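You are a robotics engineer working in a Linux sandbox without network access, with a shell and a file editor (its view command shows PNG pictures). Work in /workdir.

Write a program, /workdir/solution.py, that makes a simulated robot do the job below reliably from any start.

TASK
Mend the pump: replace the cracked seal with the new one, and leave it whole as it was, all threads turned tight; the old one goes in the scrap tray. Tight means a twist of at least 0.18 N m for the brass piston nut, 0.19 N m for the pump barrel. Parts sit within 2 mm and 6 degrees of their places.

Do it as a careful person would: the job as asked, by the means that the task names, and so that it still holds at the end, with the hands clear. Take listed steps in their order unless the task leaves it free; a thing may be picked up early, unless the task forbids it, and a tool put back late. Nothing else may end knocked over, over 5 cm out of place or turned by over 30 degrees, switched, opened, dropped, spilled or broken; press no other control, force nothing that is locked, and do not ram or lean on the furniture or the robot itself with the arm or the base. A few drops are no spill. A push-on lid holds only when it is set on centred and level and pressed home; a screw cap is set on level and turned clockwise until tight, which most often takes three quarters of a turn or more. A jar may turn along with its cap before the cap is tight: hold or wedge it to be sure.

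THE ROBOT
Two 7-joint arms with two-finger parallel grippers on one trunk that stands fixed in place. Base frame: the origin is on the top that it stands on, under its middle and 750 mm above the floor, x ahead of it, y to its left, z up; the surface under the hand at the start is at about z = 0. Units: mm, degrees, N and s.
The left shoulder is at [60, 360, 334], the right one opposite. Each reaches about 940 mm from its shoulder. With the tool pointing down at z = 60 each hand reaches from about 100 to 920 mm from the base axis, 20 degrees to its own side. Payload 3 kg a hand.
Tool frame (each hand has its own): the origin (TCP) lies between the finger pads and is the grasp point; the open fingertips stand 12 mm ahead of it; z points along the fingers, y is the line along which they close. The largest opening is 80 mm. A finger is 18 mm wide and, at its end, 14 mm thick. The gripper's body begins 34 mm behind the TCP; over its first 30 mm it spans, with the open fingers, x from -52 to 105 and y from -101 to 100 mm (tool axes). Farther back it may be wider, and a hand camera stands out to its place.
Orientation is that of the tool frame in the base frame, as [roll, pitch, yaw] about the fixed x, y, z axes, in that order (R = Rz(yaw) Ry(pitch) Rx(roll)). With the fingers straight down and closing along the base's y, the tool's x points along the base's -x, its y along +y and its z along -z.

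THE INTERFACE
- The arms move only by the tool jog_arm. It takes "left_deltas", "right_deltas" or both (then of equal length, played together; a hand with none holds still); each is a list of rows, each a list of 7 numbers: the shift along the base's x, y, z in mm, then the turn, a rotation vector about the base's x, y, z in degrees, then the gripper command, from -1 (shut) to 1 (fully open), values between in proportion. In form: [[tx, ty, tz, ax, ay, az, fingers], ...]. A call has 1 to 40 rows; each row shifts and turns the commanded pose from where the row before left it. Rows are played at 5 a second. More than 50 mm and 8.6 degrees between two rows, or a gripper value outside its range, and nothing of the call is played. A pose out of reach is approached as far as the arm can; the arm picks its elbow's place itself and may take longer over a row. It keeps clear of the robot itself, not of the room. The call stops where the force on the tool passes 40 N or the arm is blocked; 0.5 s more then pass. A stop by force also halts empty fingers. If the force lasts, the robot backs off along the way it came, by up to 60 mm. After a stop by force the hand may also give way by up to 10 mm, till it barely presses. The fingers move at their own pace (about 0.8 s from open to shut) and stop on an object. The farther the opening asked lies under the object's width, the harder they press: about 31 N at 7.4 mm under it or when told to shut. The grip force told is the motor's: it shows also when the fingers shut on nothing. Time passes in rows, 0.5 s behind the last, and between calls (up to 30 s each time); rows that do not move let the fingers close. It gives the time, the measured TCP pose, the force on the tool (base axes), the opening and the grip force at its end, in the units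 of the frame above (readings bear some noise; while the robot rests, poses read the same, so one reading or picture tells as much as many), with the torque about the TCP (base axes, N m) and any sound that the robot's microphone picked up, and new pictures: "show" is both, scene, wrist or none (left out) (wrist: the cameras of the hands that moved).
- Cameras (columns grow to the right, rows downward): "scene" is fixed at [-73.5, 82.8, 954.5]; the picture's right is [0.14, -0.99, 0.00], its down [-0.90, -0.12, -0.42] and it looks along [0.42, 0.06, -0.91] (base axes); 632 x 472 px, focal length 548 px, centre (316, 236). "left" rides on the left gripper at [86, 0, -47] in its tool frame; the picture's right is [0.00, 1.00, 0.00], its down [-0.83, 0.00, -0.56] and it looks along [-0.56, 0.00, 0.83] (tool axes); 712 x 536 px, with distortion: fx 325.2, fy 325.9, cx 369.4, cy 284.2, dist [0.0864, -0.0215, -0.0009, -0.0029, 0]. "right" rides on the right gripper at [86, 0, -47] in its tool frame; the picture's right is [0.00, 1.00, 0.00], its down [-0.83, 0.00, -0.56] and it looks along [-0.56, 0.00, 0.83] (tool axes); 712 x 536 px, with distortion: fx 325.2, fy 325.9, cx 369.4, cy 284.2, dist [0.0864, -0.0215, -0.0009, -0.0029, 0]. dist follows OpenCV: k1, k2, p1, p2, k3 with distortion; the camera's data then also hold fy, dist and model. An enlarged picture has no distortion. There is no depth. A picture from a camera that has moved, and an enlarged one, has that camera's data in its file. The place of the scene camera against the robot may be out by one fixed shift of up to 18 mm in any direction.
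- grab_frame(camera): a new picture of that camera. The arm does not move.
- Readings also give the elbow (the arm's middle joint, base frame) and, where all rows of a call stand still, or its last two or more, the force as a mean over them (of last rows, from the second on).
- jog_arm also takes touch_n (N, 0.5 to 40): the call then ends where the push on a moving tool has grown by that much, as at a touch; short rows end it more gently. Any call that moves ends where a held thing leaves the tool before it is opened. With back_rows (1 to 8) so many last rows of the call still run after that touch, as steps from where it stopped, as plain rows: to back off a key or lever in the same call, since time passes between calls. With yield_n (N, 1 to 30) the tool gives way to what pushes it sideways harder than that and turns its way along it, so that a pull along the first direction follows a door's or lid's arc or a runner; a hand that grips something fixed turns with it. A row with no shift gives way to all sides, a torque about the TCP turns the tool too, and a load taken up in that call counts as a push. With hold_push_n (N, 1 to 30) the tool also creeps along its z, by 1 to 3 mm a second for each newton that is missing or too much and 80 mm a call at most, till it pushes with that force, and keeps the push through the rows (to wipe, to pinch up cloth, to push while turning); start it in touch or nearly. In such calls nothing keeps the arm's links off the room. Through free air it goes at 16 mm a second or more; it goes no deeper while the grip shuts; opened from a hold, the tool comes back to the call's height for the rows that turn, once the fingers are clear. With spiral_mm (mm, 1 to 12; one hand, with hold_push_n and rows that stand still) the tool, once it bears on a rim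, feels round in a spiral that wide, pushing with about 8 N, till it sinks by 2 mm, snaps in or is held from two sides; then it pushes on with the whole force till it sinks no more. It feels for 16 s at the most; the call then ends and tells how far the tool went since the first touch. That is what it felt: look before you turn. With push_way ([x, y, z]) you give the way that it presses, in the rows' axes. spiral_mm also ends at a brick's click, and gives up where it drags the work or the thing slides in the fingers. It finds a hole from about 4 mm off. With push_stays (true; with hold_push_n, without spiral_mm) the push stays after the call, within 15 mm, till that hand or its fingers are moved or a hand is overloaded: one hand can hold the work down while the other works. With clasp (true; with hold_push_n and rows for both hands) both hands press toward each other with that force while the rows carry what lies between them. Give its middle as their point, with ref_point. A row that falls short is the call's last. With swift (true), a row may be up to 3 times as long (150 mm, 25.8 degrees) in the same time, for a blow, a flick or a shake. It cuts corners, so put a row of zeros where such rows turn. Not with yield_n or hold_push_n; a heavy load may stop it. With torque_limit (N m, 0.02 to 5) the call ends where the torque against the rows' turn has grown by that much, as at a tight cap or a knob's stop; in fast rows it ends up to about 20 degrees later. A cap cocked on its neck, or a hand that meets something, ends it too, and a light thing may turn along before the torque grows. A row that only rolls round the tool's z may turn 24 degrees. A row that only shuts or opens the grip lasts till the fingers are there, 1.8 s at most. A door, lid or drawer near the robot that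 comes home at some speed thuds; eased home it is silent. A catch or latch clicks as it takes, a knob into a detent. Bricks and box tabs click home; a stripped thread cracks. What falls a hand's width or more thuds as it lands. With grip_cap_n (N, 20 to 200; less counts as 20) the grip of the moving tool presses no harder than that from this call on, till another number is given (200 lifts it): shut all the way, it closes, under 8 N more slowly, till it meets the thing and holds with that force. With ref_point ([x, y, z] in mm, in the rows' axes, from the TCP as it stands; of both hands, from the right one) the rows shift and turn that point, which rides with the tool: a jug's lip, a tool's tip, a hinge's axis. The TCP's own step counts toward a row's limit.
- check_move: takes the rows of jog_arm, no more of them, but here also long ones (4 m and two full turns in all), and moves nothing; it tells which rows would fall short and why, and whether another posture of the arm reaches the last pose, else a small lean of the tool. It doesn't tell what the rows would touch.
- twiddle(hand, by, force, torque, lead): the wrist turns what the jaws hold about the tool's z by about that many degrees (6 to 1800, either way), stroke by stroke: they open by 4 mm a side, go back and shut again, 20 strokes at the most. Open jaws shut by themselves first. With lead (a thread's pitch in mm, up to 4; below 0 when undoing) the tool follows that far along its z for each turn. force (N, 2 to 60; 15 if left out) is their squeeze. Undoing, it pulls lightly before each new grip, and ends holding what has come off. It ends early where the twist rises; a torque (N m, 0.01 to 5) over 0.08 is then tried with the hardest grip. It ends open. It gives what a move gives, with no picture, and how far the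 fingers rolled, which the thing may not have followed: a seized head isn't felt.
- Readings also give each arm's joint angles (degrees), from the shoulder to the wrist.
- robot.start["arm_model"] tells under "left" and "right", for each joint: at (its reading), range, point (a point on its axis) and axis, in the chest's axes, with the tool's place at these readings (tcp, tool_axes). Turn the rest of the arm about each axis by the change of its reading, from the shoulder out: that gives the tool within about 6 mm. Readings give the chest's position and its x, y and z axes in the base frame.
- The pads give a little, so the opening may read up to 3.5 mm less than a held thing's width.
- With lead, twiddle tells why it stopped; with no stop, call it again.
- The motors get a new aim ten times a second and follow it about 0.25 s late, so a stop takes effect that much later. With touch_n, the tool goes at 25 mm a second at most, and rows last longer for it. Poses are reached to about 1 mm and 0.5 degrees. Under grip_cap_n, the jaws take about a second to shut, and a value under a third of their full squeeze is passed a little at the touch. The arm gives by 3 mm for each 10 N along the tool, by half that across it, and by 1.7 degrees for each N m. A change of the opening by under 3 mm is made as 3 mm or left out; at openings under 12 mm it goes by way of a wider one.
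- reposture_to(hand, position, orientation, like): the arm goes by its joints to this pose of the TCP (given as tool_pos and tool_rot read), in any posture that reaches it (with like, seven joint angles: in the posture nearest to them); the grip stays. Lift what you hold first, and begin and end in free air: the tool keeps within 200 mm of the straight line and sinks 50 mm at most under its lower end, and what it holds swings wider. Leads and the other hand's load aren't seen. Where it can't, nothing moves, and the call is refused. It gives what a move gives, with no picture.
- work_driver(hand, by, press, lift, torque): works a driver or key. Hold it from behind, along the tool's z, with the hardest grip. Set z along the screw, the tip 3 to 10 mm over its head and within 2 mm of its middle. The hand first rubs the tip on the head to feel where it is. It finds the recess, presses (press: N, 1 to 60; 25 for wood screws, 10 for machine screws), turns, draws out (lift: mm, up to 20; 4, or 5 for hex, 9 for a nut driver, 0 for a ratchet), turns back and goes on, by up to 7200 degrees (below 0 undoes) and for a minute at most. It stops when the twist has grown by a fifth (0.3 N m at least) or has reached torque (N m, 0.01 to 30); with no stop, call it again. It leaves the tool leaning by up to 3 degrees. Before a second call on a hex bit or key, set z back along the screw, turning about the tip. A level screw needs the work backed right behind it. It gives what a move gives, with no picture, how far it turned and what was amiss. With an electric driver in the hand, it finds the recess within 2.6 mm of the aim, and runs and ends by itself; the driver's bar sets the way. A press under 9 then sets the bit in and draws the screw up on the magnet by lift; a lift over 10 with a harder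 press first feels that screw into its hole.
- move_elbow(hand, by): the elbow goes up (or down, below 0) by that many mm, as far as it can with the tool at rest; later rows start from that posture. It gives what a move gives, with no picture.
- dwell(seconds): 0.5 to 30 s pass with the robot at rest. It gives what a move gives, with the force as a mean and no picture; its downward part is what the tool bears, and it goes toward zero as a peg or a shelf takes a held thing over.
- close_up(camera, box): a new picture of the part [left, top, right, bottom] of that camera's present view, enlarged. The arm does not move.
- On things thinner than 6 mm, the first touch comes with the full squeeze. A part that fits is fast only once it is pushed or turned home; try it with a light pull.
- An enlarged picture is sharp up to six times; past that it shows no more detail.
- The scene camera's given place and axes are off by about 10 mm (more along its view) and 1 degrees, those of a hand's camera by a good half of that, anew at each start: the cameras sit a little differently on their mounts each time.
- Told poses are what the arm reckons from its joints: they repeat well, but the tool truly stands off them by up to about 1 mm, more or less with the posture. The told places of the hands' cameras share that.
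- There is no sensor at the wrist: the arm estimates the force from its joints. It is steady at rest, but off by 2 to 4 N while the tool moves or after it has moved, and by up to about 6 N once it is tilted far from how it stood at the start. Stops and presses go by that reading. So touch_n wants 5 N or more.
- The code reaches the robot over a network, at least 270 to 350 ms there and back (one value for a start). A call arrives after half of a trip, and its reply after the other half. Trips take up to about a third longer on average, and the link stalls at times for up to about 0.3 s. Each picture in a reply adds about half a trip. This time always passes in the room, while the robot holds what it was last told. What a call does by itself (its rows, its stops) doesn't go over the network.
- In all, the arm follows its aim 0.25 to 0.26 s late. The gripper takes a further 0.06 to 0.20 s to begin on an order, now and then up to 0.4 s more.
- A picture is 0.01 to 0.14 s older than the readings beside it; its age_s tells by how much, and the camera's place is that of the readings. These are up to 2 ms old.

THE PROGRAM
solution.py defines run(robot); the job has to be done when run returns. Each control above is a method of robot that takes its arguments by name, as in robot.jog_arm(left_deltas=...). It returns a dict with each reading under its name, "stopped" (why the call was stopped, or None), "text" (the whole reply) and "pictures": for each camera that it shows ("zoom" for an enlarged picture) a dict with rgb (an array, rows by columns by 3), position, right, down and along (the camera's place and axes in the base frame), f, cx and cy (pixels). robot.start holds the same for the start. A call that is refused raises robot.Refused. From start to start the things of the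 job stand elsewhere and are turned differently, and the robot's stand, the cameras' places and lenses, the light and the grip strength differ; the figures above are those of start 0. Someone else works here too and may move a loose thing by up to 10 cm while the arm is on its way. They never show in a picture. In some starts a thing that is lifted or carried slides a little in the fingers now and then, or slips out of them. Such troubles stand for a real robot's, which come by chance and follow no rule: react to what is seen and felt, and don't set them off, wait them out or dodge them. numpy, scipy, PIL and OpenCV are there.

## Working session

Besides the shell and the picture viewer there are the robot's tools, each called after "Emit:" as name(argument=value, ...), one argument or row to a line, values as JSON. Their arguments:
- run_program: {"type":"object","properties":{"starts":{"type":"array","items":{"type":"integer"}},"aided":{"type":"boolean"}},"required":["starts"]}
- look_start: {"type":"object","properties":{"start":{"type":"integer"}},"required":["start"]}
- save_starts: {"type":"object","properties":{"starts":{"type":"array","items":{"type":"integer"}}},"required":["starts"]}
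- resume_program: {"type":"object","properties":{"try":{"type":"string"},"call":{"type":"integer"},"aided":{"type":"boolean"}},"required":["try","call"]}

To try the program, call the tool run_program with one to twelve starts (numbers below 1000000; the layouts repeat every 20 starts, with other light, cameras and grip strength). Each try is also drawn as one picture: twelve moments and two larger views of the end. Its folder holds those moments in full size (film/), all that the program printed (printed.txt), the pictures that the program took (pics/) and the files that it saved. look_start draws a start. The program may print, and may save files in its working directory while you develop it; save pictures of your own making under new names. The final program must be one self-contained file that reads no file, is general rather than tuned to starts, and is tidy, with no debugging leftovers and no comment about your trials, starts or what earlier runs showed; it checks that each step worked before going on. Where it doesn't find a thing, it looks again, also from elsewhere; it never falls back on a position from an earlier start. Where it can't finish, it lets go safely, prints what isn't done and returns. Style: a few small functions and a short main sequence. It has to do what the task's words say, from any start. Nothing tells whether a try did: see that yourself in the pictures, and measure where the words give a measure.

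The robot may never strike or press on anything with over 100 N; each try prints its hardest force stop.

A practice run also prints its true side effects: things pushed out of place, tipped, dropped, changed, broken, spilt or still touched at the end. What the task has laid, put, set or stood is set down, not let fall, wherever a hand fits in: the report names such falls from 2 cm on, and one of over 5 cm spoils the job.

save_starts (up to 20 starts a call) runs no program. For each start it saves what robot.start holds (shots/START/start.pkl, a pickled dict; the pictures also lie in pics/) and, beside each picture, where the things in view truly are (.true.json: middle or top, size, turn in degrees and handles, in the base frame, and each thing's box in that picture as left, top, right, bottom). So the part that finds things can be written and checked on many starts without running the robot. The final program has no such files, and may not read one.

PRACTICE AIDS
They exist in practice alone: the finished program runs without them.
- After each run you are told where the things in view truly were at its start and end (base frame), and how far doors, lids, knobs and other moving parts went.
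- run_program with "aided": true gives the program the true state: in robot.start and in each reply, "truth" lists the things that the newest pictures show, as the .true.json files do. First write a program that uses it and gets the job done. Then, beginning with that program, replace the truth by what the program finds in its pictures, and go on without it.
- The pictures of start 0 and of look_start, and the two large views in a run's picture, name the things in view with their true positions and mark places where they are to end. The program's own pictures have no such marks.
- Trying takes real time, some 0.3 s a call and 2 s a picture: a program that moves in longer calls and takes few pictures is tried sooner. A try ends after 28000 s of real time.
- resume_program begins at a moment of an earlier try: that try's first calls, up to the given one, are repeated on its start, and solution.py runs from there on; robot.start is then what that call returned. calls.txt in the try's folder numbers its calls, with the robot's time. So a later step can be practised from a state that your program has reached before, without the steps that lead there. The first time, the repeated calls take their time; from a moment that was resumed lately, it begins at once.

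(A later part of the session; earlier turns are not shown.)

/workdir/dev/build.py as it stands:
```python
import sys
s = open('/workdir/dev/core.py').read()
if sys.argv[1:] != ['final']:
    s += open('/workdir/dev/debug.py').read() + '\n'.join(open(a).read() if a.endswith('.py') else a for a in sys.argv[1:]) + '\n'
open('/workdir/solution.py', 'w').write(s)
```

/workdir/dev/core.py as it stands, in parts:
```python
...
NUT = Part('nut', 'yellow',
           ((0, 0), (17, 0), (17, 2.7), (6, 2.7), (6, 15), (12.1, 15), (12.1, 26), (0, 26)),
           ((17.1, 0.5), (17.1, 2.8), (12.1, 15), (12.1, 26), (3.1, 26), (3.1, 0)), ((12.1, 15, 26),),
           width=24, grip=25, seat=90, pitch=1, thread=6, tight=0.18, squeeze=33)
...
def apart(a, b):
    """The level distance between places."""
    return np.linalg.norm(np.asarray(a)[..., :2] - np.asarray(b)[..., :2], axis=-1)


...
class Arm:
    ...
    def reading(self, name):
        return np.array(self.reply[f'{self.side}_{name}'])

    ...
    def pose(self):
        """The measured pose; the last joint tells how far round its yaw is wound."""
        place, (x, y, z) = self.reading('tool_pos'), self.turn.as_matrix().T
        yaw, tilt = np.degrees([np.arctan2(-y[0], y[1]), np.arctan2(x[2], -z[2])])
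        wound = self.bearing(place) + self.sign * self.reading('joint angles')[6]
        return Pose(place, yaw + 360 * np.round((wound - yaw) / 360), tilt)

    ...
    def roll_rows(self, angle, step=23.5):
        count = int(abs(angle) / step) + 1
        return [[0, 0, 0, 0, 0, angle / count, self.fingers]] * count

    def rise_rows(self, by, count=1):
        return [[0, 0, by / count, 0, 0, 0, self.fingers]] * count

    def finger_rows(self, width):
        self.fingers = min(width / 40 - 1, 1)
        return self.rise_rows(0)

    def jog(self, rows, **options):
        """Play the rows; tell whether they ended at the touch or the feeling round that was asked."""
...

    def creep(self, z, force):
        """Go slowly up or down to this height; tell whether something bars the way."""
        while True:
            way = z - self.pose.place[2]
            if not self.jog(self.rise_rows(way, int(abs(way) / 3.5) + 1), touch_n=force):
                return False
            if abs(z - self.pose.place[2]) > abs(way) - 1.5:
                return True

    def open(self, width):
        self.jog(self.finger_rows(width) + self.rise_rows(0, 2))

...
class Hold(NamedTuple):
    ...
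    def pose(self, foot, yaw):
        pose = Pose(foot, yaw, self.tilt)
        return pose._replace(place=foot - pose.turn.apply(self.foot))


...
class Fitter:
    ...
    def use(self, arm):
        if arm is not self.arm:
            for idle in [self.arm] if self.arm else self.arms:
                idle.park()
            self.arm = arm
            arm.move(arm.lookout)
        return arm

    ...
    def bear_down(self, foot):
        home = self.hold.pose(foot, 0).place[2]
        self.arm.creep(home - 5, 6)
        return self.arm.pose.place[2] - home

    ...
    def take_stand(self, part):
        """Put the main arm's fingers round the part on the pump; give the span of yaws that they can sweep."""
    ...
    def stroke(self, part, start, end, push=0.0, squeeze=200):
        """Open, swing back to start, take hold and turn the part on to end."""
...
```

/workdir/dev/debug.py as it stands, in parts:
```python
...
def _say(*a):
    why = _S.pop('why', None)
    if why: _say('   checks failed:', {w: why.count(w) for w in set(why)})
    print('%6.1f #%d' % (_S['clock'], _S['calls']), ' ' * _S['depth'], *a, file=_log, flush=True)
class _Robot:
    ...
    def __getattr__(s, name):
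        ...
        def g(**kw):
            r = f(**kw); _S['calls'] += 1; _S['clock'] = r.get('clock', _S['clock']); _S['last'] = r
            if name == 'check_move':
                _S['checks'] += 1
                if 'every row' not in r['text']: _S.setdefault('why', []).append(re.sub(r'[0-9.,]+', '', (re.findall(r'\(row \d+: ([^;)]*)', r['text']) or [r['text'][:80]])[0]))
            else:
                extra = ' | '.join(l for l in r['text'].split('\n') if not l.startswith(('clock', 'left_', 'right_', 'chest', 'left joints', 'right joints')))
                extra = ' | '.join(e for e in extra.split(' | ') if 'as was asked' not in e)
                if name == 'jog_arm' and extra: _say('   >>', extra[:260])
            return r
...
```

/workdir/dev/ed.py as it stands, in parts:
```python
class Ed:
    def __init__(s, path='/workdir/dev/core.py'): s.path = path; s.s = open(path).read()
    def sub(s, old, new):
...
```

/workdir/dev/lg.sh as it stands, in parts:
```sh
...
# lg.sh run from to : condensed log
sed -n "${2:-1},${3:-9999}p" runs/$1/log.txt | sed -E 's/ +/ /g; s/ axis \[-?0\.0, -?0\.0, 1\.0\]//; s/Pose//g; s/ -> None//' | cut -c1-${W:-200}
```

```bash
cd /workdir && awk '/STEP 5/,/STEP 6/' runs/016_start27/log.txt | grep -E "stroke|twist|gap|fit nut|PRINT" | sed -E 's/ +/ /g; s/\| at Pose//; s/ q \[.*//; s/guess \[[^]]*\] //; s/ axis \[[^]]*\]//' | cut -c1-120 | sed -n 20,100p
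```

```text
 458.9 #302 stroke (nut 238.81 -13.19 1.50 33) -> None ([355.6 109.8 113.3] -13 0) w 23.7 29.0
 461.7 #304 fit nut Seen([355.6 109.6 90.9] q0.58) err [ 0.6 -0.4 -1.1] tilt 0 yaw -121.0
 461.7 #304 gap (nut) -> 0.91 ([355.6 109.9 113.3] -13 0) w 33.7 0.5
 469.1 #305 stroke (nut 238.81 -13.19 0 33) -> None ([355.6 109.8 113.5] -14 0) w 23.7 29.4
 476.8 #306 stroke (nut 238.81 -13.19 0 33) -> None ([355.8 109.7 113.3] -13 0) w 23.7 29.5
 483.9 #307 stroke (nut 238.81 -13.19 0 33) -> None ([355.7 109.7 115.7] -12 0) w 24.1 28.8
 490.7 #308 stroke (nut 238.81 -13.19 0 33) -> None ([355.5 109.7 115.7] -13 0) w 24.1 28.5
 496.2 #309 stroke (nut 238.81 228.81 0 33) -> None ([355.8 109.6 115.4] 228 0) w 24.4 29.3
 503.8 #313 twist (nut 238.81) -> 0.15 ([355.7 109.6 114.5] 210 0) w 33.7 0.0
 508.7 #314 stroke (nut 238.81 -13.19 0 33) -> None ([355.4 109.7 114.5] -13 0) w 24.1 29.6
 513.7 #315 stroke (nut 238.81 228.81 0 33) -> None ([355.7 109.6 114.3] 229 0) w 24.4 29.1
 521.3 #319 twist (nut 238.81) -> 0.12 ([355.8 109.7 114.2] 210 0) w 32.6 0.0
 526.2 #320 stroke (nut 238.81 -13.19 0 33) -> None ([355.2 109.9 114.6] -13 0) w 24.1 29.1
 531.0 #321 stroke (nut 238.81 228.81 0 33) -> None ([355.6 109.4 114.5] 228 0) w 24.4 29.2
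 538.5 #325 twist (nut 238.81) -> 0.06 ([355.4 109.5 114.4] 211 0) w 32.6 0.0
 543.5 #326 stroke (nut 238.81 -13.19 0 33) -> None ([355.9 109.7 114.7] -13 0) w 24.1 29.0
 548.3 #327 stroke (nut 238.81 228.81 0 33) -> None ([355.9 109.7 114.2] 229 0) w 24.4 29.1
 556.0 #331 twist (nut 238.81) -> -0.02 ([355.9 109.8 114.1] 211 0) w 32.6 0.1
 560.8 #332 stroke (nut 238.81 -13.19 0 33) -> None ([354.5 109.8 115. ] -13 0) w 24.1 29.3
 566.2 #333 stroke (nut 238.81 228.81 0 33) -> None ([355.8 109.7 114.6] 228 0) w 24.4 28.5
 573.7 #337 twist (nut 238.81) -> 0.13 ([355.8 109.7 114.5] 210 0) w 32.9 0.1
 573.7 #337 PRINT Once more: the nut is not tight yet
 581.8 #343 fit nut Seen([356. 110.2 90.3] q0.72) err [1. 0.2 0.3] tilt 0 yaw -45.0
 603.8 #370 stroke (nut 238.81 -13.19 1.50 33) -> None ([355.1 109.8 114.6] -13 -0) w 24.1 28.7
 605.3 #372 fit nut Seen([355.6 109.6 89.2] q0.50) err [ 0.6 -0.4 -0.8] tilt 0 yaw -45.0
 605.3 #372 gap (nut) -> -0.83 ([354.9 109.8 115.4] -13 -0) w 32.9 0.2
 612.6 #373 stroke (nut 238.81 -13.19 0 33) -> None ([354.8 109.9 115.7] -13 -0) w 24.1 28.9
 619.5 #374 stroke (nut 238.81 -13.19 0 33) -> None ([355.3 109.8 116. ] -13 0) w 23.7 29.2
 626.3 #375 stroke (nut 238.81 -13.19 0 33) -> None ([355. 109.8 116. ] -13 -0) w 23.7 29.5
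 633.3 #376 stroke (nut 238.81 -13.19 0 33) -> None ([355.2 109.8 115.8] -13 -0) w 23.7 28.4
 638.1 #377 stroke (nut 238.81 228.81 0 33) -> None ([355.4 109.2 115.2] 229 -0) w 24.4 29.6
 645.6 #381 twist (nut 238.81) -> -0.06 ([355.5 109.4 115.1] 210 -0) w 32.9 0.1
 650.4 #382 stroke (nut 238.81 -13.19 0 33) -> None ([354.9 109.7 115.6] -13 -0) w 23.7 29.4
 655.2 #383 stroke (nut 238.81 228.81 0 33) -> None ([355.6 109.3 115.2] 229 0) w 24.4 28.2
 662.7 #387 twist (nut 238.81) -> -0.02 ([355.5 109.4 115.1] 210 0) w 32.9 0.0
 667.7 #388 stroke (nut 238.81 -13.19 0 33) -> None ([355.4 109.6 115.9] -13 -0) w 23.7 28.8
 672.7 #389 stroke (nut 238.81 228.81 0 33) -> None ([355.6 109.4 115.8] 229 -0) w 24.4 29.3
 680.2 #393 twist (nut 238.81) -> 0.05 ([355.3 109.3 115.8] 210 -0) w 32.9 0.1
 685.9 #394 stroke (nut 238.81 -13.19 0 33) -> None ([355.3 109.6 115.7] -13 -0) w 23.7 28.9
 690.9 #395 stroke (nut 238.81 228.81 0 33) -> None ([355.4 109.4 114.4] 229 0) w 24.4 29.2
 700.1 #399 twist (nut 238.81) -> 0.13 ([355.1 109.3 115.8] 210 -0) w 32.9 0.1
 705.6 #400 stroke (nut 238.81 -13.19 0 33) -> None ([355.4 109.6 116.3] -13 -0) w 23.7 29.5
 710.4 #401 stroke (nut 238.81 228.81 0 33) -> None ([355.4 109.4 115.3] 229 -0) w 24.4 28.7
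 717.9 #405 twist (nut 238.81) -> 0.07 ([355.7 109.5 115.3] 210 -0) w 32.9 0.1
 717.9 #405 PRINT Once more: the nut is not tight yet
 725.8 #411 fit nut Seen([355.1 109.6 88.8] q0.76) err [ 0.1 -0.4 -1.2] tilt 0 yaw -46.0
 747.5 #438 stroke (nut 238.81 -13.19 1.50 33) -> None ([354.6 109.9 113.8] -13 0) w 23.7 29.4
 749.5 #440 fit nut Seen([355.6 109.6 89.5] q0.52) err [ 0.6 -0.4 -0.5] tilt 0 yaw -46.0
 749.5 #440 gap (nut) -> -0.53 ([354.6 109.9 113.8] -13 0) w 32.6 0.2
 756.8 #441 stroke (nut 238.81 -13.19 0 33) -> None ([354.9 109.8 115.6] -13 0) w 23.7 28.9
 763.5 #442 stroke (nut 238.81 -13.19 0 33) -> None ([354.9 109.8 115.6] -13 0) w 23.7 28.6
 770.5 #443 stroke (nut 238.81 -13.19 0 33) -> None ([354.9 109.8 115.4] -13 0) w 23.7 29.1
 777.9 #444 stroke (nut 238.81 -13.19 0 33) -> None ([354.9 109.8 115.4] -13 0) w 23.7 28.7
 782.7 #445 stroke (nut 238.81 228.81 0 33) -> None ([355.4 109.2 114.9] 229 0) w 24.4 28.6
 790.2 #449 twist (nut 238.81) -> 0.17 ([355.2 109.3 114.8] 210 0) w 32.9 0.0
 795.0 #450 stroke (nut 238.81 -13.19 0 33) -> None ([354.6 109.9 115.6] -13 -0) w 23.7 29.0
 799.8 #451 stroke (nut 238.81 228.81 0 33) -> None ([355.4 109.1 115.1] 229 0) w 24.4 29.0
 807.3 #455 twist (nut 238.81) -> 0.12 ([355.3 109.3 115. ] 210 0) w 32.9 0.0
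 812.0 #456 stroke (nut 238.81 -13.19 0 33) -> None ([354.7 110. 115.6] -13 -0) w 23.7 29.3
 817.0 #457 stroke (nut 238.81 228.81 0 33) -> None ([355.2 109.1 114.8] 229 0) w 24.4 29.1
 824.5 #461 twist (nut 238.81) -> 0.01 ([355. 109.2 114.8] 211 0) w 32.9 0.1
 829.5 #462 stroke (nut 238.81 -13.19 0 33) -> None ([355.1 109.6 115.2] -13 0) w 23.7 28.8
 834.3 #463 stroke (nut 238.81 228.81 0 33) -> None ([355.1 109. 114.7] 229 0) w 24.4 28.7
 841.8 #467 twist (nut 238.81) -> 0.35 ([354.8 109.2 114.6] 211 0) w 32.9 0.0
 843.2 #469 fit nut Seen([355.6 109.6 89.5] q0.57) err [ 0.6 -0.4 -0.5] tilt 0 yaw -47.0
 843.2 #469 gap (nut) -> -0.51 ([354.8 109.2 114.6] 211 0) w 32.9 0.1
 848.3 #471 PRINT Done: screw on the nut
```

```bash
cd /workdir && ls runs | head -30 | tr '\n' ' '; grep -n "torque_limit\|twiddle" tmp/exp01[123].py | cut -c1-220; for d in runs/00*; do n=$(grep -c -i "torque\|twiddle" $d/printed.txt); echo -n "$d:$n "; done
```

```text
002_start1 003_start1 004_start1 005_start1 006_start1 006_start2 007_start1 008_start1 009_start12 009_start14 009_start16 009_start2 009_start6 009_start9 010_start0 010_start1 010_start3 010_start4 010_start5 010_start7 010_start8 011_start1 011_start15 011_start18 012_start1 012_start18 013_start15 013_start18 013_start3 014_start1 tmp/exp011.py:32:        A.roll(-260, torque_limit=limit); A.say('screw')
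tmp/exp012.py:35:    A.take(A.robot.twiddle(hand=A.side, by=400, force=25, torque=0.3, lead=pitch)); A.sync(); A.grip = G(A.width); brief(A, 'twiddle', name)
tmp/exp012.py:40:        A.jog(A.roll_rows(-75 - A.wrist(), 10), torque_limit=0.25); brief(A, 'slow limit')
runs/002_start1:2 runs/003_start1:0 runs/004_start1:0 runs/005_start1:0 runs/006_start1:0 runs/006_start2:0 runs/007_start1:0 runs/008_start1:0 runs/009_start12:0 runs/009_start14:0 runs/009_start16:0 runs/009_start2:0 runs/009_start6:0 runs/009_start9:0 
```

```bash
cd /workdir && sed -n 15,60p tmp/exp012.py | cut -c1-220; ls runs/012_start1 runs/013_start3; for d in runs/011_start1 runs/012_start1 runs/012_start18; do echo == $d; (cat $d/log.txt 2>/dev/null || cat $d/printed.txt) | grep -i "twiddle\|limit\|slip" | sed -E 's/ +/ /g' | cut -c1-300 | head -14; done
```

```text
def brief(A, tag, name=None):
    m = A.rot.as_matrix(); r = A.r
    keys = ('clock', 'left_', 'right_', 'chest', 'right joints')
    txt = ' | '.join(l for l in r['text'].split('\n') if not l.startswith(keys))
    print(tag, 't=%.0f z=%.1f yaw=%.0f Tz=%.2f Fz=%.1f w=%.1f g=%.0f' % (r['clock'], A.pos[2], np.degrees(np.arctan2(-m[1, 0], -m[0, 0])), A.torque[2], A.force[2], A.width, r[A.side + '_finger_force']), yaw_of(A, name) i
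def unscrew(A, name, width, pitch):
    for k in range(14):
        A.jog(regrip(A, width, -75, 0 if k == 0 else -4 + pitch * 0.72) + A.roll_rows(260))
        z0 = A.pos[2]
        A.go(A.aim + [0, 0, 4])
        if A.pos[2] - z0 > 2.5: print('free after', k + 1); return True
def study(A, name, width, pitch):
    A.jog(regrip(A, width, -75, 0)); A.jog(still(A)); brief(A, 'gripped', name)
    T = []
    for i in range(5): A.jog(still(A, 5)); T.append(A.torque[2])
    print('rest rows', T); T = []
    for i in range(4): A.take(A.robot.dwell(seconds=2)); T.append(A.torque[2])
    print('dwell', T)
    A.jog(A.roll_rows(260) + still(A)); brief(A, 'undone', name)
    A.jog(regrip(A, width, 100, 0))
    A.take(A.robot.twiddle(hand=A.side, by=400, force=25, torque=0.3, lead=pitch)); A.sync(); A.grip = G(A.width); brief(A, 'twiddle', name)
    A.jog(regrip(A, width, -75, 0) + A.roll_rows(260)+ still(A)); brief(A, 'undone', name)
    A.jog(regrip(A, width, 185, 0))
    for i in range(4):
        if A.wrist() < -40: A.jog(regrip(A, width, 185, 0))
        A.jog(A.roll_rows(-75 - A.wrist(), 10), torque_limit=0.25); brief(A, 'slow limit')
        A.jog(still(A)); brief(A, '  rest', name)
    A.jog(regrip(A, width, 185, 0)); A.jog(still(A)); brief(A, 'regripped', name)
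    for i in range(14):
        A.jog(A.roll_rows(-8, 4) + still(A)); brief(A, '  step', name)
def run(robot):
    L = Arm(robot, 'left'); R = Arm(robot, 'right')
    L.take(robot.reposture_to(hand='left', position=[280, 590, 400], orientation=[180, 0, 180], like=[-45, -40, 0, 145, 0, 75, -45]))
    R.to([*P, 260], 0); R.to([*P, 160]); R.to([*P, 118], step=20)
    study(R, 'barrel', 51, 2)
    if not unscrew(R, 'barrel', 51, 2): return
    B = (200, 130)
    R.to([*P, 215], step=15); R.to([*B, 215], 60); R.to([*B, 100]); R.to([*B, 75], touch_n=6, step=3)
    R.fingers(75); R.to([*B, 160]); R.fingers(36)
    R.to([*P, 160], 0); R.to([*P, 114.5], step=20)
    study(R, 'nut', 24.5, 1)
    R.fingers(60); R.to([*P, 200])
runs/012_start1:
calls.txt
film
film.png
pics
printed.txt
solution.py

runs/013_start3:
calls.txt
film
film.png
pics
printed.txt
solution.py
== runs/011_start1
== runs/012_start1
twiddle t=68 z=117.8 yaw=83 Tz=-0.05 Fz=-0.2 w=64.5 g=0 (-83.0, 30.0) fingers rolled: 234.0 | strokes: 4 | stopped: the twist at the wrist rose to the torque asked for
slow limit t=85 z=116.7 yaw=-17 Tz=0.21 Fz=2.0 w=51.0 g=27 
slow limit t=95 z=119.6 yaw=-118 Tz=-0.33 Fz=-0.2 w=50.0 g=27 stopped in row 2 (right hand): the torque grew by the amount asked; the commanded pose is now the measured one
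slow limit t=98 z=119.7 yaw=-120 Tz=-0.23 Fz=0.9 w=50.0 g=27 stopped in row 2 (right hand): the torque grew by the amount asked; the commanded pose is now the measured one
slow limit t=102 z=119.7 yaw=-122 Tz=-0.19 Fz=-1.8 w=50.0 g=27 stopped in row 2 (right hand): the torque grew by the amount asked; the commanded pose is now the measured one
 >> right joints allow a turn about the tool's z of: [60.0, -300.0] | stops so far: 1, the hardest at 40 N | stopped in row 3 (right hand): the force on the tool passed its limit at 40 N (the readings are from after the stop); the commanded pose is now the measured one
twiddle t=269 z=141.4 yaw=118 Tz=-0.12 Fz=-2.3 w=18.7 g=0 None stops so far: 1, the hardest at 40 N | fingers rolled: 400.0 | strokes: 4
slow limit t=286 z=141.1 yaw=-17 Tz=-0.07 Fz=0.8 w=10.7 g=27 stops so far: 1, the hardest at 40 N
slow limit t=302 z=141.1 yaw=-17 Tz=-0.15 Fz=0.1 w=10.7 g=27 stops so far: 1, the hardest at 40 N
slow limit t=317 z=143.5 yaw=-17 Tz=-0.12 Fz=3.5 w=6.5 g=27 stops so far: 1, the hardest at 40 N
slow limit t=331 z=142.8 yaw=-17 Tz=-0.05 Fz=2.3 w=6.3 g=27 stops so far: 1, the hardest at 40 N
== runs/012_start18
twiddle t=68 z=117.4 yaw=80 Tz=0.03 Fz=0.8 w=64.8 g=0 (-85.0, 30.0) fingers rolled: 234.0 | strokes: 4 | stopped: the twist at the wrist rose to the torque asked for
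slow limit t=80 z=117.1 yaw=-148 Tz=-0.04 Fz=0.5 w=50.9 g=43 stopped in row 5 (right hand): the torque grew by the amount asked; the commanded pose is now the measured one
slow limit t=86 z=116.7 yaw=101 Tz=-0.07 Fz=1.5 w=50.9 g=43 stopped in row 13 (right hand): the torque grew by the amount asked; the commanded pose is now the measured one
slow limit t=91 z=116.5 yaw=29 Tz=0.24 Fz=1.1 w=50.9 g=43 stopped in row 8 (right hand): the torque grew by the amount asked; the commanded pose is now the measured one
slow limit t=95 z=116.3 yaw=-17 Tz=0.33 Fz=0.3 w=50.9 g=43 
twiddle t=262 z=113.5 yaw=-21 Tz=-0.11 Fz=0.8 w=38.6 g=0 (-76.0, 90.0) fingers rolled: 400.0 | strokes: 5
slow limit t=277 z=113.6 yaw=-4 Tz=-0.20 Fz=1.5 w=23.5 g=42 stopped in row 27 (right hand): the torque grew by the amount asked; the commanded pose is now the measured one
slow limit t=286 z=113.6 yaw=-153 Tz=-0.07 Fz=1.0 w=23.5 g=44 stopped in row 6 (right hand): the torque grew by the amount asked; the commanded pose is now the measured one
slow limit t=290 z=113.6 yaw=-154 Tz=0.06 Fz=2.5 w=23.5 g=43 stopped in row 2 (right hand): the torque grew by the amount asked; the commanded pose is now the measured one
slow limit t=293 z=113.6 yaw=-154 Tz=0.00 Fz=1.4 w=23.5 g=43 stopped in row 2 (right hand): the torque grew by the amount asked; the commanded pose is now the measured one
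```

```bash
cd /workdir && sed -E 's/ +/ /g' runs/012_start18/printed.txt | cut -c1-110 | tail -75
```

```text
gripped t=13 z=117.9 yaw=-17 Tz=0.15 Fz=1.8 w=50.9 g=43 (-90.0, 30.0) 
rest rows [np.float64(0.18), np.float64(0.18), np.float64(0.18), np.float64(0.2), np.float64(0.21)]
dwell [np.float64(0.21), np.float64(0.21), np.float64(0.23), np.float64(0.25)]
undone t=38 z=118.8 yaw=-117 Tz=-0.11 Fz=2.2 w=50.9 g=43 (170.0, 31.0) 
twiddle t=68 z=117.4 yaw=80 Tz=0.03 Fz=0.8 w=64.8 g=0 (-85.0, 30.0) fingers rolled: 234.0 | strokes: 4 | stopp
undone t=75 z=118.4 yaw=-117 Tz=-0.15 Fz=4.6 w=50.9 g=43 (176.0, 31.0) 
 >> right joints allow a turn about the tool's z of: [310.0, -90.0] | stopped in row 5 (right hand): the torqu
slow limit t=80 z=117.1 yaw=-148 Tz=-0.04 Fz=0.5 w=50.9 g=43 stopped in row 5 (right hand): the torque grew by
 rest t=81 z=117.1 yaw=-148 Tz=-0.05 Fz=0.7 w=50.9 g=43 (145.0, 31.0) 
 >> right joints allow a turn about the tool's z of: [200.0, -200.0] | stopped in row 13 (right hand): the tor
slow limit t=86 z=116.7 yaw=101 Tz=-0.07 Fz=1.5 w=50.9 g=43 stopped in row 13 (right hand): the torque grew by
 rest t=87 z=116.7 yaw=101 Tz=-0.10 Fz=1.8 w=50.9 g=43 (35.0, 31.0) 
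 >> right joints allow a turn about the tool's z of: [120.0, -280.0] | stopped in row 8 (right hand): the torq
slow limit t=91 z=116.5 yaw=29 Tz=0.24 Fz=1.1 w=50.9 g=43 stopped in row 8 (right hand): the torque grew by th
 rest t=92 z=116.5 yaw=29 Tz=0.22 Fz=1.1 w=50.9 g=43 (-38.0, 30.0) 
slow limit t=95 z=116.3 yaw=-17 Tz=0.33 Fz=0.3 w=50.9 g=43 
 rest t=96 z=116.3 yaw=-17 Tz=0.27 Fz=-0.2 w=50.9 g=43 (-83.0, 30.0) 
regripped t=104 z=116.3 yaw=-117 Tz=-0.10 Fz=0.4 w=50.2 g=43 (-83.0, 30.0) 
 step t=106 z=116.4 yaw=-124 Tz=0.64 Fz=0.8 w=49.9 g=43 (-90.0, 30.0) 
 step t=109 z=116.7 yaw=-131 Tz=1.25 Fz=1.1 w=50.9 g=43 (-90.0, 30.0) 
 step t=111 z=117.0 yaw=-140 Tz=0.83 Fz=2.2 w=50.9 g=43 (-90.0, 30.0) 
 step t=114 z=117.2 yaw=-147 Tz=1.16 Fz=4.5 w=50.2 g=43 (-90.0, 30.0) 
 step t=116 z=117.4 yaw=-155 Tz=0.91 Fz=4.8 w=50.9 g=43 (-90.0, 30.0) 
 step t=119 z=117.6 yaw=-164 Tz=0.66 Fz=5.8 w=50.6 g=43 (-90.0, 30.0) 
 step t=121 z=117.8 yaw=-170 Tz=1.66 Fz=5.9 w=50.2 g=43 (-90.0, 30.0) 
 step t=124 z=118.0 yaw=-179 Tz=1.01 Fz=3.1 w=50.9 g=43 (-90.0, 30.0) 
 step t=126 z=118.4 yaw=172 Tz=0.47 Fz=6.0 w=50.4 g=43 (-90.0, 30.0) 
 step t=129 z=118.0 yaw=165 Tz=0.80 Fz=6.0 w=50.6 g=43 (-90.0, 30.0) 
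 step t=131 z=118.0 yaw=156 Tz=0.82 Fz=5.8 w=50.9 g=43 (-90.0, 30.0) 
 step t=134 z=118.2 yaw=148 Tz=0.21 Fz=5.7 w=50.2 g=43 (-90.0, 30.0) 
 step t=136 z=118.4 yaw=141 Tz=1.23 Fz=4.8 w=50.6 g=43 (-90.0, 30.0) 
 step t=138 z=118.6 yaw=132 Tz=0.78 Fz=6.6 w=50.9 g=43 (-90.0, 30.0) 
free after 5
 >> right joints allow a turn about the tool's z of: [140.0, -270.0] | stopped in row 7 (right hand): the forc
gripped t=202 z=114.5 yaw=-17 Tz=-0.15 Fz=3.0 w=23.5 g=43 (-90.0, 90.0) 
rest rows [np.float64(-0.22), np.float64(-0.23), np.float64(-0.01), np.float64(-0.14), np.float64(-0.2)]
dwell [np.float64(-0.04), np.float64(-0.11), np.float64(-0.11), np.float64(-0.1)]
undone t=226 z=115.2 yaw=-117 Tz=0.02 Fz=0.2 w=23.5 g=43 (171.0, 91.0) 
twiddle t=262 z=113.5 yaw=-21 Tz=-0.11 Fz=0.8 w=38.6 g=0 (-76.0, 90.0) fingers rolled: 400.0 | strokes: 5
undone t=268 z=114.2 yaw=-117 Tz=0.05 Fz=0.8 w=23.5 g=43 (171.0, 91.0) 
 >> right joints allow a turn about the tool's z of: [90.0, -310.0] | stopped in row 27 (right hand): the torq
slow limit t=277 z=113.6 yaw=-4 Tz=-0.20 Fz=1.5 w=23.5 g=42 stopped in row 27 (right hand): the torque grew by
 rest t=279 z=113.6 yaw=-3 Tz=-0.01 Fz=1.2 w=23.5 g=43 (-75.0, 90.0) 
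 >> right joints allow a turn about the tool's z of: [300.0, -100.0] | stopped in row 6 (right hand): the torq
slow limit t=286 z=113.6 yaw=-153 Tz=-0.07 Fz=1.0 w=23.5 g=44 stopped in row 6 (right hand): the torque grew b
 rest t=288 z=113.6 yaw=-153 Tz=0.01 Fz=0.9 w=23.5 g=42 (-80.0, 90.0) 
 >> right joints allow a turn about the tool's z of: [300.0, -100.0] | stopped in row 2 (right hand): the torq
slow limit t=290 z=113.6 yaw=-154 Tz=0.06 Fz=2.5 w=23.5 g=43 stopped in row 2 (right hand): the torque grew by
 rest t=291 z=113.6 yaw=-154 Tz=0.15 Fz=2.0 w=23.5 g=43 (-80.0, 90.0) 
 >> right joints allow a turn about the tool's z of: [300.0, -100.0] | stopped in row 2 (right hand): the torq
slow limit t=293 z=113.6 yaw=-154 Tz=0.00 Fz=1.4 w=23.5 g=43 stopped in row 2 (right hand): the torque grew by
 rest t=294 z=113.6 yaw=-154 Tz=-0.25 Fz=0.7 w=23.5 g=42 (-82.0, 90.0) 
regripped t=299 z=113.9 yaw=-117 Tz=0.01 Fz=2.9 w=23.5 g=43 (-82.0, 90.0) 
 step t=301 z=113.8 yaw=-124 Tz=0.29 Fz=1.7 w=23.8 g=43 (-82.0, 90.0) 
 step t=304 z=113.8 yaw=-132 Tz=0.20 Fz=1.8 w=24.2 g=43 (-83.0, 90.0) 
 step t=306 z=113.6 yaw=-140 Tz=0.22 Fz=3.1 w=24.2 g=43 (-83.0, 90.0) 
 step t=309 z=113.6 yaw=-149 Tz=-0.09 Fz=1.2 w=23.8 g=43 (-83.0, 90.0) 
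 step t=311 z=113.6 yaw=-156 Tz=0.37 Fz=2.0 w=23.5 g=43 (-83.0, 90.0) 
 step t=314 z=113.5 yaw=-164 Tz=0.35 Fz=1.9 w=24.0 g=44 (-83.0, 90.0) 
 step t=316 z=113.5 yaw=-173 Tz=0.11 Fz=3.6 w=24.5 g=43 (-83.0, 90.0) 
 step t=319 z=113.3 yaw=179 Tz=-0.12 Fz=3.6 w=24.0 g=43 (-83.0, 90.0) 
 step t=321 z=113.2 yaw=171 Tz=-0.21 Fz=1.7 w=23.5 g=43 (-83.0, 90.0) 
 step t=324 z=113.2 yaw=164 Tz=0.69 Fz=1.0 w=23.8 g=43 (-83.0, 90.0) 
 step t=326 z=113.2 yaw=156 Tz=0.02 Fz=1.3 w=24.2 g=43 (-83.0, 90.0) 
 step t=329 z=113.5 yaw=147 Tz=0.17 Fz=3.0 w=24.2 g=43 (-83.0, 90.0) 
 step t=332 z=113.5 yaw=139 Tz=0.09 Fz=2.2 w=24.0 g=43 (-83.0, 90.0) 
 step t=334 z=113.6 yaw=132 Tz=0.31 Fz=4.3 w=23.5 g=43 (-83.0, 90.0) 
```

```bash
cd /workdir && cat dev/ed.py && python3 - <<'E'
import sys; sys.path.insert(0,'/workdir/dev')
s=open('dev/core.py').read()
def sub(a,b):
    global s
    assert s.count(a)==1,(a,s.count(a)); s=s.replace(a,b)
sub('''    def creep(self, z, force):
''','''    def creep(self, z, force, step=3.5):
''')
sub("int(abs(way) / 3.5) + 1), touch_n","int(abs(way) / step) + 1), touch_n")
sub('''        self.arm.creep(home - 5, 6)
''','''        if not self.arm.creep(home + 5, 6):
            self.arm.creep(home - 5, 6, 1.5)
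''')
open('dev/core.py','w').write(s)
d=open('dev/debug.py').read()
d=d.replace("if 'as was asked' not in e)","if 'as was asked' not in e and not e.startswith(('head pan', 'stops so far', 'right joints allow', 'left joints allow')))")
open('dev/debug.py','w').write(d)
E
cat > tmp/hook_nut.py <<'E'
def HOOK(f, n):
    if n != 2 or apart(f.bench.pump, (355, 110)) > 10: return
    arm = f.use(f.main); robot = arm.robot
    low, high = f.take_stand(NUT); mid = (low + high) / 2
    def yaw():
        return [t['yaw'] for t in robot.grab_frame(camera=arm.side)['truth'] if 'nut' in t['name']]
    def undo():
        f.stroke(NUT, mid - 50, mid + 50); arm.open(33); _say('EXP undone', yaw())
    def tw(**k):
        arm.jog(arm.roll_rows(mid - arm.pose.yaw))
        arm.reply = r = robot.twiddle(hand=arm.side, **k); arm.fingers = arm.reading('width') / 40 - 1
        _say('EXP twiddle', k, yaw(), [l for l in r['text'].split('\n') if l.startswith(('fingers', 'stopped', 'strokes', 'sound'))])
    undo()
    for force in (5, 10, 15, 20):
        tw(by=130, force=force)
    for k in range(3):
        f.stroke(NUT, high, low, 0, 33); g = arm.reading('finger_force'); arm.open(33); _say('EXP stroke', g, yaw())
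    for shut in (0, 1):
        for limit in (0.15, 0.22, 0.3, 0.4, 0.5):
            arm.jog(arm.finger_rows(33) + arm.roll_rows(mid + 45 - arm.pose.yaw) + (arm.finger_rows(0) if shut else []) + arm.rise_rows(0, 2))
            arm.reply = r = robot.jog_arm(**{arm.side + '_deltas': np.array(arm.roll_rows(-90, 6), float).tolist()}, torque_limit=limit)
            _say('EXP limit', shut, limit, (r['stopped'] or '')[:18], arm.reading('torque')[2])
    for shut in (0, 1):
        arm.jog(arm.finger_rows(33) + arm.roll_rows(mid + 45 - arm.pose.yaw) + (arm.finger_rows(0) if shut else []) + arm.rise_rows(0, 2))
        T = []
        for k in range(12):
            arm.jog(arm.roll_rows(-7, 8)); T.append(float(arm.reading('torque')[2]))
        _say('EXP samples', shut, T, round(np.mean(T), 3))
    arm.open(33); _say('EXP after', yaw())
    for torque in (0.18, 0.25):
        undo(); tw(by=300, force=15, torque=torque, lead=1)
    raise SystemError('end of experiment')
E
python3 dev/build.py tmp/hook_nut.py && python3 -c "import solution"; rm -f log.txt
```

```text
class Ed:
    def __init__(s, path='/workdir/dev/core.py'): s.path = path; s.s = open(path).read()
    def sub(s, old, new):
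        assert s.s.count(old) == 1, (s.s.count(old), old)
        s.s = s.s.replace(old, new)
    def between(s, a, b, new):
        assert s.s.count(a) == 1, (s.s.count(a), a)
        i = s.s.index(a); j = s.s.index(b, i)
        s.s = s.s[:i] + new + s.s[j:]
    def save(s):
        import ast; ast.parse(s.s); open(s.path, 'w').write(s.s)
```

Emit:
run_program(
  starts=[22,34,26,29,32,36,31,20,33,24,18],
  aided=true,
)

```text
start 22: the program ran to its end; ended at 974 s after 594 calls; force stops 3, the hardest at 40 N; side effects: none; picture: runs/017_start22/film.png
truly, at the start (base frame, mm): new seal middle [175.0, 97.0, 7.0], turned -91.0 degrees; pump barrel middle [105.0, 10.0, 84.0], turned -90.0 degrees; scrap tray top [65.0, -180.0, 4.0], turned -149.0 degrees; pump leaflet middle [367.0, 96.0, 133.0], turned -87.0 degrees
truly, at the end (base frame, mm): pump barrel middle [105.0, 10.0, 84.0], turned -77.0 degrees; cracked seal middle [65.0, -185.0, 11.0], turned -83.0 degrees; scrap tray top [65.0, -180.0, 4.0], turned -149.0 degrees; bell leaflet middle [389.0, -720.0, 133.0], turned -90.0 degrees; cream gear wheel middle [175.0, -585.0, 5.0], turned -90.0 degrees
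Once more: the left arm fell short
Once more: the left arm fell short
Once more: the left arm fell short
Once more: the left arm fell short
Once more: stopped in row 2 (left hand): the held thing left the tool; the commanded pose is now the measured one
Once more: stopped in row 6 (right hand): the force on the tool passed its limit at 40 N (the readings are from after the stop); the commanded pose is now the measured one
Once more: stopped in row 2 (right hand): the force on the tool passed its limit at 40 N (the readings are from after the stop); the commanded pose is now the measured one
Once more: stopped in row 6 (right hand): the force on the tool passed its limit at 40 N (the readings are from after the stop); the commanded pose is now the measured one
clock 974, calls 594, checks 220, step 7

start 34: the program ran to its end; ended at 836 s after 651 calls; force stops 3, the hardest at 40 N; side effects: none; picture: runs/017_start34/film.png
truly, at the start (base frame, mm): new seal middle [21.0, -213.0, 7.0], turned 24.0 degrees; pump barrel middle [155.0, -40.0, 84.0], turned -90.0 degrees; scrap tray top [225.0, -224.0, 4.0], turned -62.0 degrees; pump leaflet middle [425.0, -76.0, 133.0], turned -86.0 degrees; bell leaflet middle [439.0, -770.0, 133.0], turned -90.0 degrees
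truly, at the end (base frame, mm): new seal middle [155.0, -40.0, 94.0], turned 171.0 degrees; brass piston nut middle [155.0, -40.0, 103.0], turned 0.0 degrees; pump barrel middle [260.0, 60.0, 54.0], turned 90.0 degrees; cracked seal middle [232.0, -229.0, 11.0], turned -74.0 degrees; scrap tray top [225.0, -224.0, 4.0], turned -62.0 degrees; bell leaflet middle [439.0, -770.0, 133.0], turned -90.0 degrees; cream gear wheel middle [225.0, -635.0, 5.0], turned -90.0 degrees; red thumb lever middle [140.0, -572.0, 8.0], turned -76.0 degrees
Once more: the new seal's place is out of reach
Once more: the nut is not on its thread
Once more: the nut is not on its thread
Once more: stopped in row 25 (left hand): the force on the tool passed its limit at 40 N (the readings are from after the stop); the commanded pose is now the measured one
Once more: stopped in row 25 (left hand): the force on the tool passed its limit at 40 N (the readings are from after the stop); the commanded pose is now the measured one
Once more: stopped in row 21 (left hand): the force on the tool passed its limit at 40 N (the readings are from after the stop); the commanded pose is now the measured one
Once more: the nut is not on its thread
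Gave up: it failed time and again. Not done: screw on the nut; screw on the barrel
clock 836, calls 651, checks 359, step 6

start 26: the program ran to its end; ended at 995 s after 585 calls; force stops 0; side effects: none; picture: runs/017_start26/film.png
truly, at the start (base frame, mm): new seal middle [330.0, -67.0, 7.0], turned 62.0 degrees; pump barrel middle [255.0, -40.0, 84.0], turned -90.0 degrees; scrap tray top [185.0, -241.0, 4.0], turned -94.0 degrees; pump leaflet middle [498.0, -21.0, 133.0], turned -95.0 degrees; cream gear wheel middle [325.0, -635.0, 5.0], turned -90.0 degrees; red thumb lever middle [240.0, -572.0, 8.0], turned -76.0 degrees; scrap tray middle [185.0, -241.0, 13.0], turned -94.0 degrees
truly, at the end (base frame, mm): new seal middle [255.0, -40.0, 94.0], turned 38.0 degrees; pump barrel middle [255.0, -40.0, 84.0], turned 97.0 degrees; cracked seal middle [189.0, -241.0, 11.0], turned -14.0 degrees; scrap tray top [185.0, -241.0, 4.0], turned -94.0 degrees; cream gear wheel middle [325.0, -635.0, 5.0], turned -90.0 degrees; red thumb lever middle [240.0, -572.0, 8.0], turned -76.0 degrees
Once more: stopped in row 3 (left hand): the held thing left the tool; the commanded pose is now the measured one
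Once more: the nut is not on its thread
Once more: the nut is not tight yet
Once more: the nut is not on its thread
clock 995, calls 585, checks 227, step 7

start 29: the program ran to its end; ended at 872 s after 528 calls; force stops 2, the hardest at 40 N; side effects: none; picture: runs/017_start29/film.png
truly, at the start (base frame, mm): new seal middle [311.0, -14.0, 7.0], turned -112.0 degrees; pump barrel middle [205.0, 60.0, 84.0], turned -90.0 degrees; scrap tray top [155.0, -137.0, 4.0], turned -83.0 degrees; pump leaflet middle [476.0, 108.0, 133.0], turned -94.0 degrees
truly, at the end (base frame, mm): new seal middle [205.0, 59.0, 94.0], turned -113.0 degrees; brass piston nut middle [205.0, 60.0, 103.0], turned -85.0 degrees; pump barrel middle [205.0, 60.0, 84.0], turned 81.0 degrees; cracked seal middle [154.0, -134.0, 11.0], turned 163.0 degrees; scrap tray top [155.0, -137.0, 4.0], turned -83.0 degrees; bell leaflet middle [489.0, -670.0, 133.0], turned -90.0 degrees; cream gear wheel middle [275.0, -535.0, 5.0], turned -90.0 degrees; red thumb lever middle [190.0, -472.0, 8.0], turned -76.0 degrees
Once more: the new seal is not where it was
Once more: stopped in row 22 (right hand): the force on the tool passed its limit at 40 N (the readings are from after the stop); the commanded pose is now the measured one
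Once more: stopped in row 22 (right hand): the force on the tool passed its limit at 40 N (the readings are from after the stop); the commanded pose is now the measured one
clock 871, calls 528, checks 220, step 7

start 32: the program ran to its end; ended at 769 s after 440 calls; force stops 0; side effects: none; picture: runs/017_start32/film.png
truly, at the start (base frame, mm): pump barrel middle [155.0, 110.0, 84.0], turned -90.0 degrees; scrap tray top [199.0, -47.0, 4.0], turned -105.0 degrees; pump leaflet middle [427.0, 189.0, 133.0], turned -95.0 degrees; scrap tray middle [199.0, -47.0, 13.0], turned -105.0 degrees
truly, at the end (base frame, mm): new seal middle [154.0, 110.0, 94.0], turned -60.0 degrees; pump barrel middle [155.0, 110.0, 84.0], turned 80.0 degrees; cracked seal middle [204.0, -46.0, 11.0], turned -90.0 degrees; scrap tray top [199.0, -47.0, 4.0], turned -105.0 degrees; bell leaflet middle [439.0, -620.0, 133.0], turned -90.0 degrees; cream gear wheel middle [225.0, -485.0, 5.0], turned -90.0 degrees
clock 769, calls 440, checks 166, step 7

start 36: the program ran to its end; ended at 1151 s after 635 calls; force stops 0; side effects: none; picture: runs/017_start36/film.png
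truly, at the start (base frame, mm): new seal middle [128.0, -25.0, 7.0], turned 102.0 degrees; pump barrel middle [155.0, 60.0, 84.0], turned -90.0 degrees; scrap tray top [156.0, -171.0, 4.0], turned -88.0 degrees; pump leaflet middle [416.0, 127.0, 133.0], turned -85.0 degrees
truly, at the end (base frame, mm): new seal middle [156.0, 60.0, 94.0], turned 97.0 degrees; pump barrel middle [155.0, 60.0, 84.0], turned 68.0 degrees; cracked seal middle [153.0, -174.0, 11.0], turned -33.0 degrees; scrap tray top [156.0, -171.0, 4.0], turned -88.0 degrees; bell leaflet middle [439.0, -670.0, 133.0], turned -90.0 degrees; cream gear wheel middle [225.0, -535.0, 5.0], turned -90.0 degrees; red thumb lever middle [140.0, -472.0, 8.0], turned -76.0 degrees
Once more: the nut is not tight yet
Once more: the nut is not tight yet
Once more: the nut is not tight yet
clock 1151, calls 635, checks 239, step 7

start 31: the program ran to its end; ended at 534 s after 367 calls; force stops 0; side effects: none; picture: runs/017_start31/film.png
truly, at the start (base frame, mm): new seal middle [155.0, -87.0, 7.0], turned 73.0 degrees; pump barrel middle [205.0, 10.0, 84.0], turned -90.0 degrees; scrap tray top [304.0, -139.0, 4.0], turned -64.0 degrees; pump leaflet middle [489.0, 10.0, 133.0], turned -90.0 degrees; scrap tray middle [304.0, -139.0, 13.0], turned -64.0 degrees
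truly, at the end (base frame, mm): new seal middle [205.0, 10.0, 94.0], turned 75.0 degrees; brass piston nut middle [339.0, -17.0, 14.0], turned 82.0 degrees; pump barrel middle [308.0, 112.0, 54.0], turned 88.0 degrees; cracked seal middle [301.0, -143.0, 11.0], turned 91.0 degrees; scrap tray top [304.0, -139.0, 4.0], turned -64.0 degrees; cream gear wheel middle [275.0, -585.0, 5.0], turned -90.0 degrees; bell leaflet middle [489.0, -720.0, 133.0], turned -90.0 degrees; red thumb lever middle [190.0, -522.0, 8.0], turned -76.0 degrees
Once more: stopped in row 5 (right hand): the held thing left the tool; the commanded pose is now the measured one
Gave up: the nut is nowhere to be seen. Not done: screw on the nut; screw on the barrel
clock 534, calls 367, checks 108, step 6

start 20: the program ran to its end; ended at 708 s after 421 calls; force stops 0; side effects: none; picture: runs/017_start20/film.png
truly, at the start (base frame, mm): new seal middle [239.0, 86.0, 7.0], turned -57.0 degrees; pump barrel middle [305.0, 160.0, 84.0], turned -90.0 degrees; scrap tray top [368.0, -69.0, 4.0], turned -92.0 degrees; pump leaflet middle [540.0, 111.0, 133.0], turned -91.0 degrees; scrap tray middle [368.0, -69.0, 13.0], turned -92.0 degrees
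truly, at the end (base frame, mm): new seal middle [305.0, 160.0, 94.0], turned -54.0 degrees; pump barrel middle [305.0, 160.0, 84.0], turned 79.0 degrees; cracked seal middle [371.0, -68.0, 11.0], turned 66.0 degrees; scrap tray top [368.0, -69.0, 4.0], turned -92.0 degrees; cream gear wheel middle [375.0, -435.0, 5.0], turned -90.0 degrees; bell leaflet middle [589.0, -570.0, 133.0], turned -90.0 degrees; red thumb lever middle [290.0, -372.0, 8.0], turned -76.0 degrees
Once more: the new seal is not where it was
clock 708, calls 421, checks 145, step 7

start 33: the program ran to its end; ended at 55 s after 29 calls; force stops 0; side effects: none; picture: runs/017_start33/film.png
truly, at the start (base frame, mm): new seal middle [167.0, 55.0, 7.0], turned -108.0 degrees; pump barrel middle [255.0, 60.0, 84.0], turned -90.0 degrees; pump leaflet middle [412.0, 176.0, 133.0], turned -88.0 degrees; scrap tray middle [364.0, -139.0, 13.0], turned -82.0 degrees
truly, at the end (base frame, mm): new seal middle [167.0, 55.0, 7.0], turned -108.0 degrees; pump barrel middle [255.0, 60.0, 84.0], turned -90.0 degrees; scrap tray top [364.0, -139.0, 4.0], turned -82.0 degrees; cream gear wheel middle [325.0, -535.0, 5.0], turned -90.0 degrees; bell leaflet middle [539.0, -670.0, 133.0], turned -90.0 degrees; red thumb lever middle [240.0, -472.0, 8.0], turned -76.0 degrees
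Gave up: the pump is nowhere to be seen. Not done: find the pump, the tray and the new seal; take off the barrel; take off the nut; lay the cracked seal in the tray; put on the new seal; screw on the nut; screw on the barrel
clock 55, calls 29, checks 0, step 1

start 24: the program ran to its end; ended at 469 s after 228 calls; force stops 0; side effects: none; picture: runs/017_start24/film.png
truly, at the start (base frame, mm): new seal middle [298.0, 38.0, 7.0], turned 123.0 degrees; pump barrel middle [355.0, 110.0, 84.0], turned -90.0 degrees; scrap tray top [267.0, -96.0, 4.0], turned -74.0 degrees; pump leaflet middle [576.0, 57.0, 133.0], turned -71.0 degrees; scrap tray middle [267.0, -96.0, 13.0], turned -74.0 degrees
truly, at the end (base frame, mm): new seal middle [298.0, 38.0, 7.0], turned 123.0 degrees; brass piston nut middle [355.0, 110.0, 103.0], turned -91.0 degrees; pump barrel middle [245.0, 208.0, 54.0], turned 108.0 degrees; cracked seal middle [355.0, 110.0, 94.0], turned -90.0 degrees; scrap tray top [267.0, -96.0, 4.0], turned -74.0 degrees; pump leaflet middle [576.0, 57.0, 133.0], turned -71.0 degrees; scrap tray middle [267.0, -96.0, 13.0], turned -74.0 degrees
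 line 1106, in run
    try: _run(_Robot(robot))
         ~~~~^^^^^^^^^^^^^^^
  File "solution.py", line 1002, in run
    fitter.attempt(*steps[0][1:])
    ~~~~~~~~~~~~~~^^^^^^^^^^^^^^^
  File "solution.py", line 1093, in _attempt2
    if HOOK: HOOK(self, n)
             ~~~~^^^^^^^^^
  File "solution.py", line 1142, in HOOK
    raise SystemError('end of experiment')
SystemError: end of experiment

clock 468, calls 228, checks 69, step 2

start 18: the program ran to its end; ended at 483 s after 228 calls; force stops 0; side effects: none; picture: runs/017_start18/film.png
truly, at the start (base frame, mm): new seal middle [221.0, -55.0, 7.0], turned 178.0 degrees; pump barrel middle [355.0, 110.0, 84.0], turned -90.0 degrees; scrap tray top [397.0, -99.0, 4.0], turned -93.0 degrees; pump leaflet middle [610.0, 49.0, 133.0], turned -81.0 degrees; scrap tray middle [397.0, -99.0, 13.0], turned -93.0 degrees
truly, at the end (base frame, mm): new seal middle [221.0, -55.0, 7.0], turned 178.0 degrees; brass piston nut middle [355.0, 110.0, 103.0], turned -96.0 degrees; pump barrel middle [217.0, 154.0, 54.0], turned 72.0 degrees; cracked seal middle [355.0, 110.0, 94.0], turned -90.0 degrees; scrap tray top [397.0, -99.0, 4.0], turned -93.0 degrees; scrap tray middle [397.0, -99.0, 13.0], turned -93.0 degrees; pump leaflet middle [610.0, 49.0, 133.0], turned -81.0 degrees
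 line 1106, in run
    try: _run(_Robot(robot))
         ~~~~^^^^^^^^^^^^^^^
  File "solution.py", line 1002, in run
    fitter.attempt(*steps[0][1:])
    ~~~~~~~~~~~~~~^^^^^^^^^^^^^^^
  File "solution.py", line 1093, in _attempt2
    if HOOK: HOOK(self, n)
             ~~~~^^^^^^^^^
  File "solution.py", line 1142, in HOOK
    raise SystemError('end of experiment')
SystemError: end of experiment

clock 483, calls 228, checks 69, step 2
```

```bash
cd /workdir; for s in 24 18; do echo == $s; grep EXP runs/017_start$s/log.txt | sed -E 's/^ *[0-9.]+ #[0-9]+ +EXP //' | cut -c1-200; done
```

```text
== 24
undone [-18.0]
twiddle {'by': 130, 'force': 5} [-86.0] ['fingers rolled: 130.0', 'strokes: 2']
twiddle {'by': 130, 'force': 10} [-86.0] ['fingers rolled: 130.0', 'strokes: 5']
twiddle {'by': 130, 'force': 15} [-87.0] ['fingers rolled: 130.0', 'strokes: 2']
twiddle {'by': 130, 'force': 20} [-87.0] ['fingers rolled: 88.0', 'strokes: 4', 'stopped: it turns too hard, or the strokes slip, at about 0.44 N m']
stroke 23.1 [-90.0]
stroke 23.3 [-91.0]
stroke 22.8 [-91.0]
limit 0 0.15  -0.15
limit 0 0.22  -0.04
limit 0 0.3  -0.11
limit 0 0.4  -0.17
limit 0 0.5  -0.14
limit 1 0.15 stopped in row 2 ( -0.08
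limit 1 0.22 stopped in row 9 ( -0.11
limit 1 0.3 stopped in row 15  -0.12
limit 1 0.4 stopped in row 15  -0.17
limit 1 0.5  -0.24
samples 0 [-0.03, -0.06, -0.12, -0.1, -0.14, -0.1, -0.18, -0.07, -0.06, -0.11, 0.01, -0.11] -0.089
samples 1 [0.11, 0.04, -0.08, -0.05, 0.1, 0.18, 0.07, 0.03, -0.1, -0.18, 0.21, 0.13] 0.038
after [-92.0]
undone [-91.0]
twiddle {'by': 300, 'force': 15, 'torque': 0.18, 'lead': 1} [-91.0] ['fingers rolled: 2.0', 'strokes: 2', 'stopped: the twist at the wrist rose to the torque asked for']
undone [-91.0]
twiddle {'by': 300, 'force': 15, 'torque': 0.25, 'lead': 1} [-91.0] ['fingers rolled: 22.0', 'strokes: 2', 'stopped: the twist at the wrist rose to the torque asked for']
== 18
undone [-17.0]
twiddle {'by': 130, 'force': 5} [-85.0] ['fingers rolled: 130.0', 'strokes: 2']
twiddle {'by': 130, 'force': 10} [-92.0] ['fingers rolled: 60.0', 'strokes: 4', 'stopped: it turns too hard, or the strokes slip, at about 0.67 N m']
twiddle {'by': 130, 'force': 15} [-92.0] ['fingers rolled: 64.0', 'strokes: 4', 'stopped: it turns too hard, or the strokes slip, at about 0.53 N m']
twiddle {'by': 130, 'force': 20} [-93.0] ['fingers rolled: 2.0', 'strokes: 3', 'stopped: it turns too hard, or the strokes slip, at about 0.56 N m']
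stroke 31.3 [-94.0]
stroke 30.7 [-94.0]
stroke 31.6 [-95.0]
limit 0 0.15  0.01
limit 0 0.22  -0.17
limit 0 0.3  -0.06
limit 0 0.4  -0.03
limit 0 0.5  -0.03
limit 1 0.15 stopped in row 2 ( 0.0
limit 1 0.22 stopped in row 2 ( -0.16
limit 1 0.3 stopped in row 2 ( 0.19
limit 1 0.4 stopped in row 3 ( -0.11
limit 1 0.5 stopped in row 2 ( 0.03
samples 0 [0.05, -0.09, -0.05, -0.05, 0.05, -0.18, -0.04, 0.07, -0.08, 0.0, -0.07, -0.06] -0.038
samples 1 [0.3, 0.21, 0.3, 0.01, 0.07, 0.41, 0.29, 0.19, 0.15, -0.1, 0.49, 0.51] 0.236
after [-97.0]
undone [-96.0]
twiddle {'by': 300, 'force': 15, 'torque': 0.18, 'lead': 1} [-96.0] ['fingers rolled: 46.0', 'strokes: 2', 'stopped: the twist at the wrist rose to the torque asked for']
undone [-96.0]
twiddle {'by': 300, 'force': 15, 'torque': 0.25, 'lead': 1} [-96.0] ['fingers rolled: 300.0', 'strokes: 4']
```

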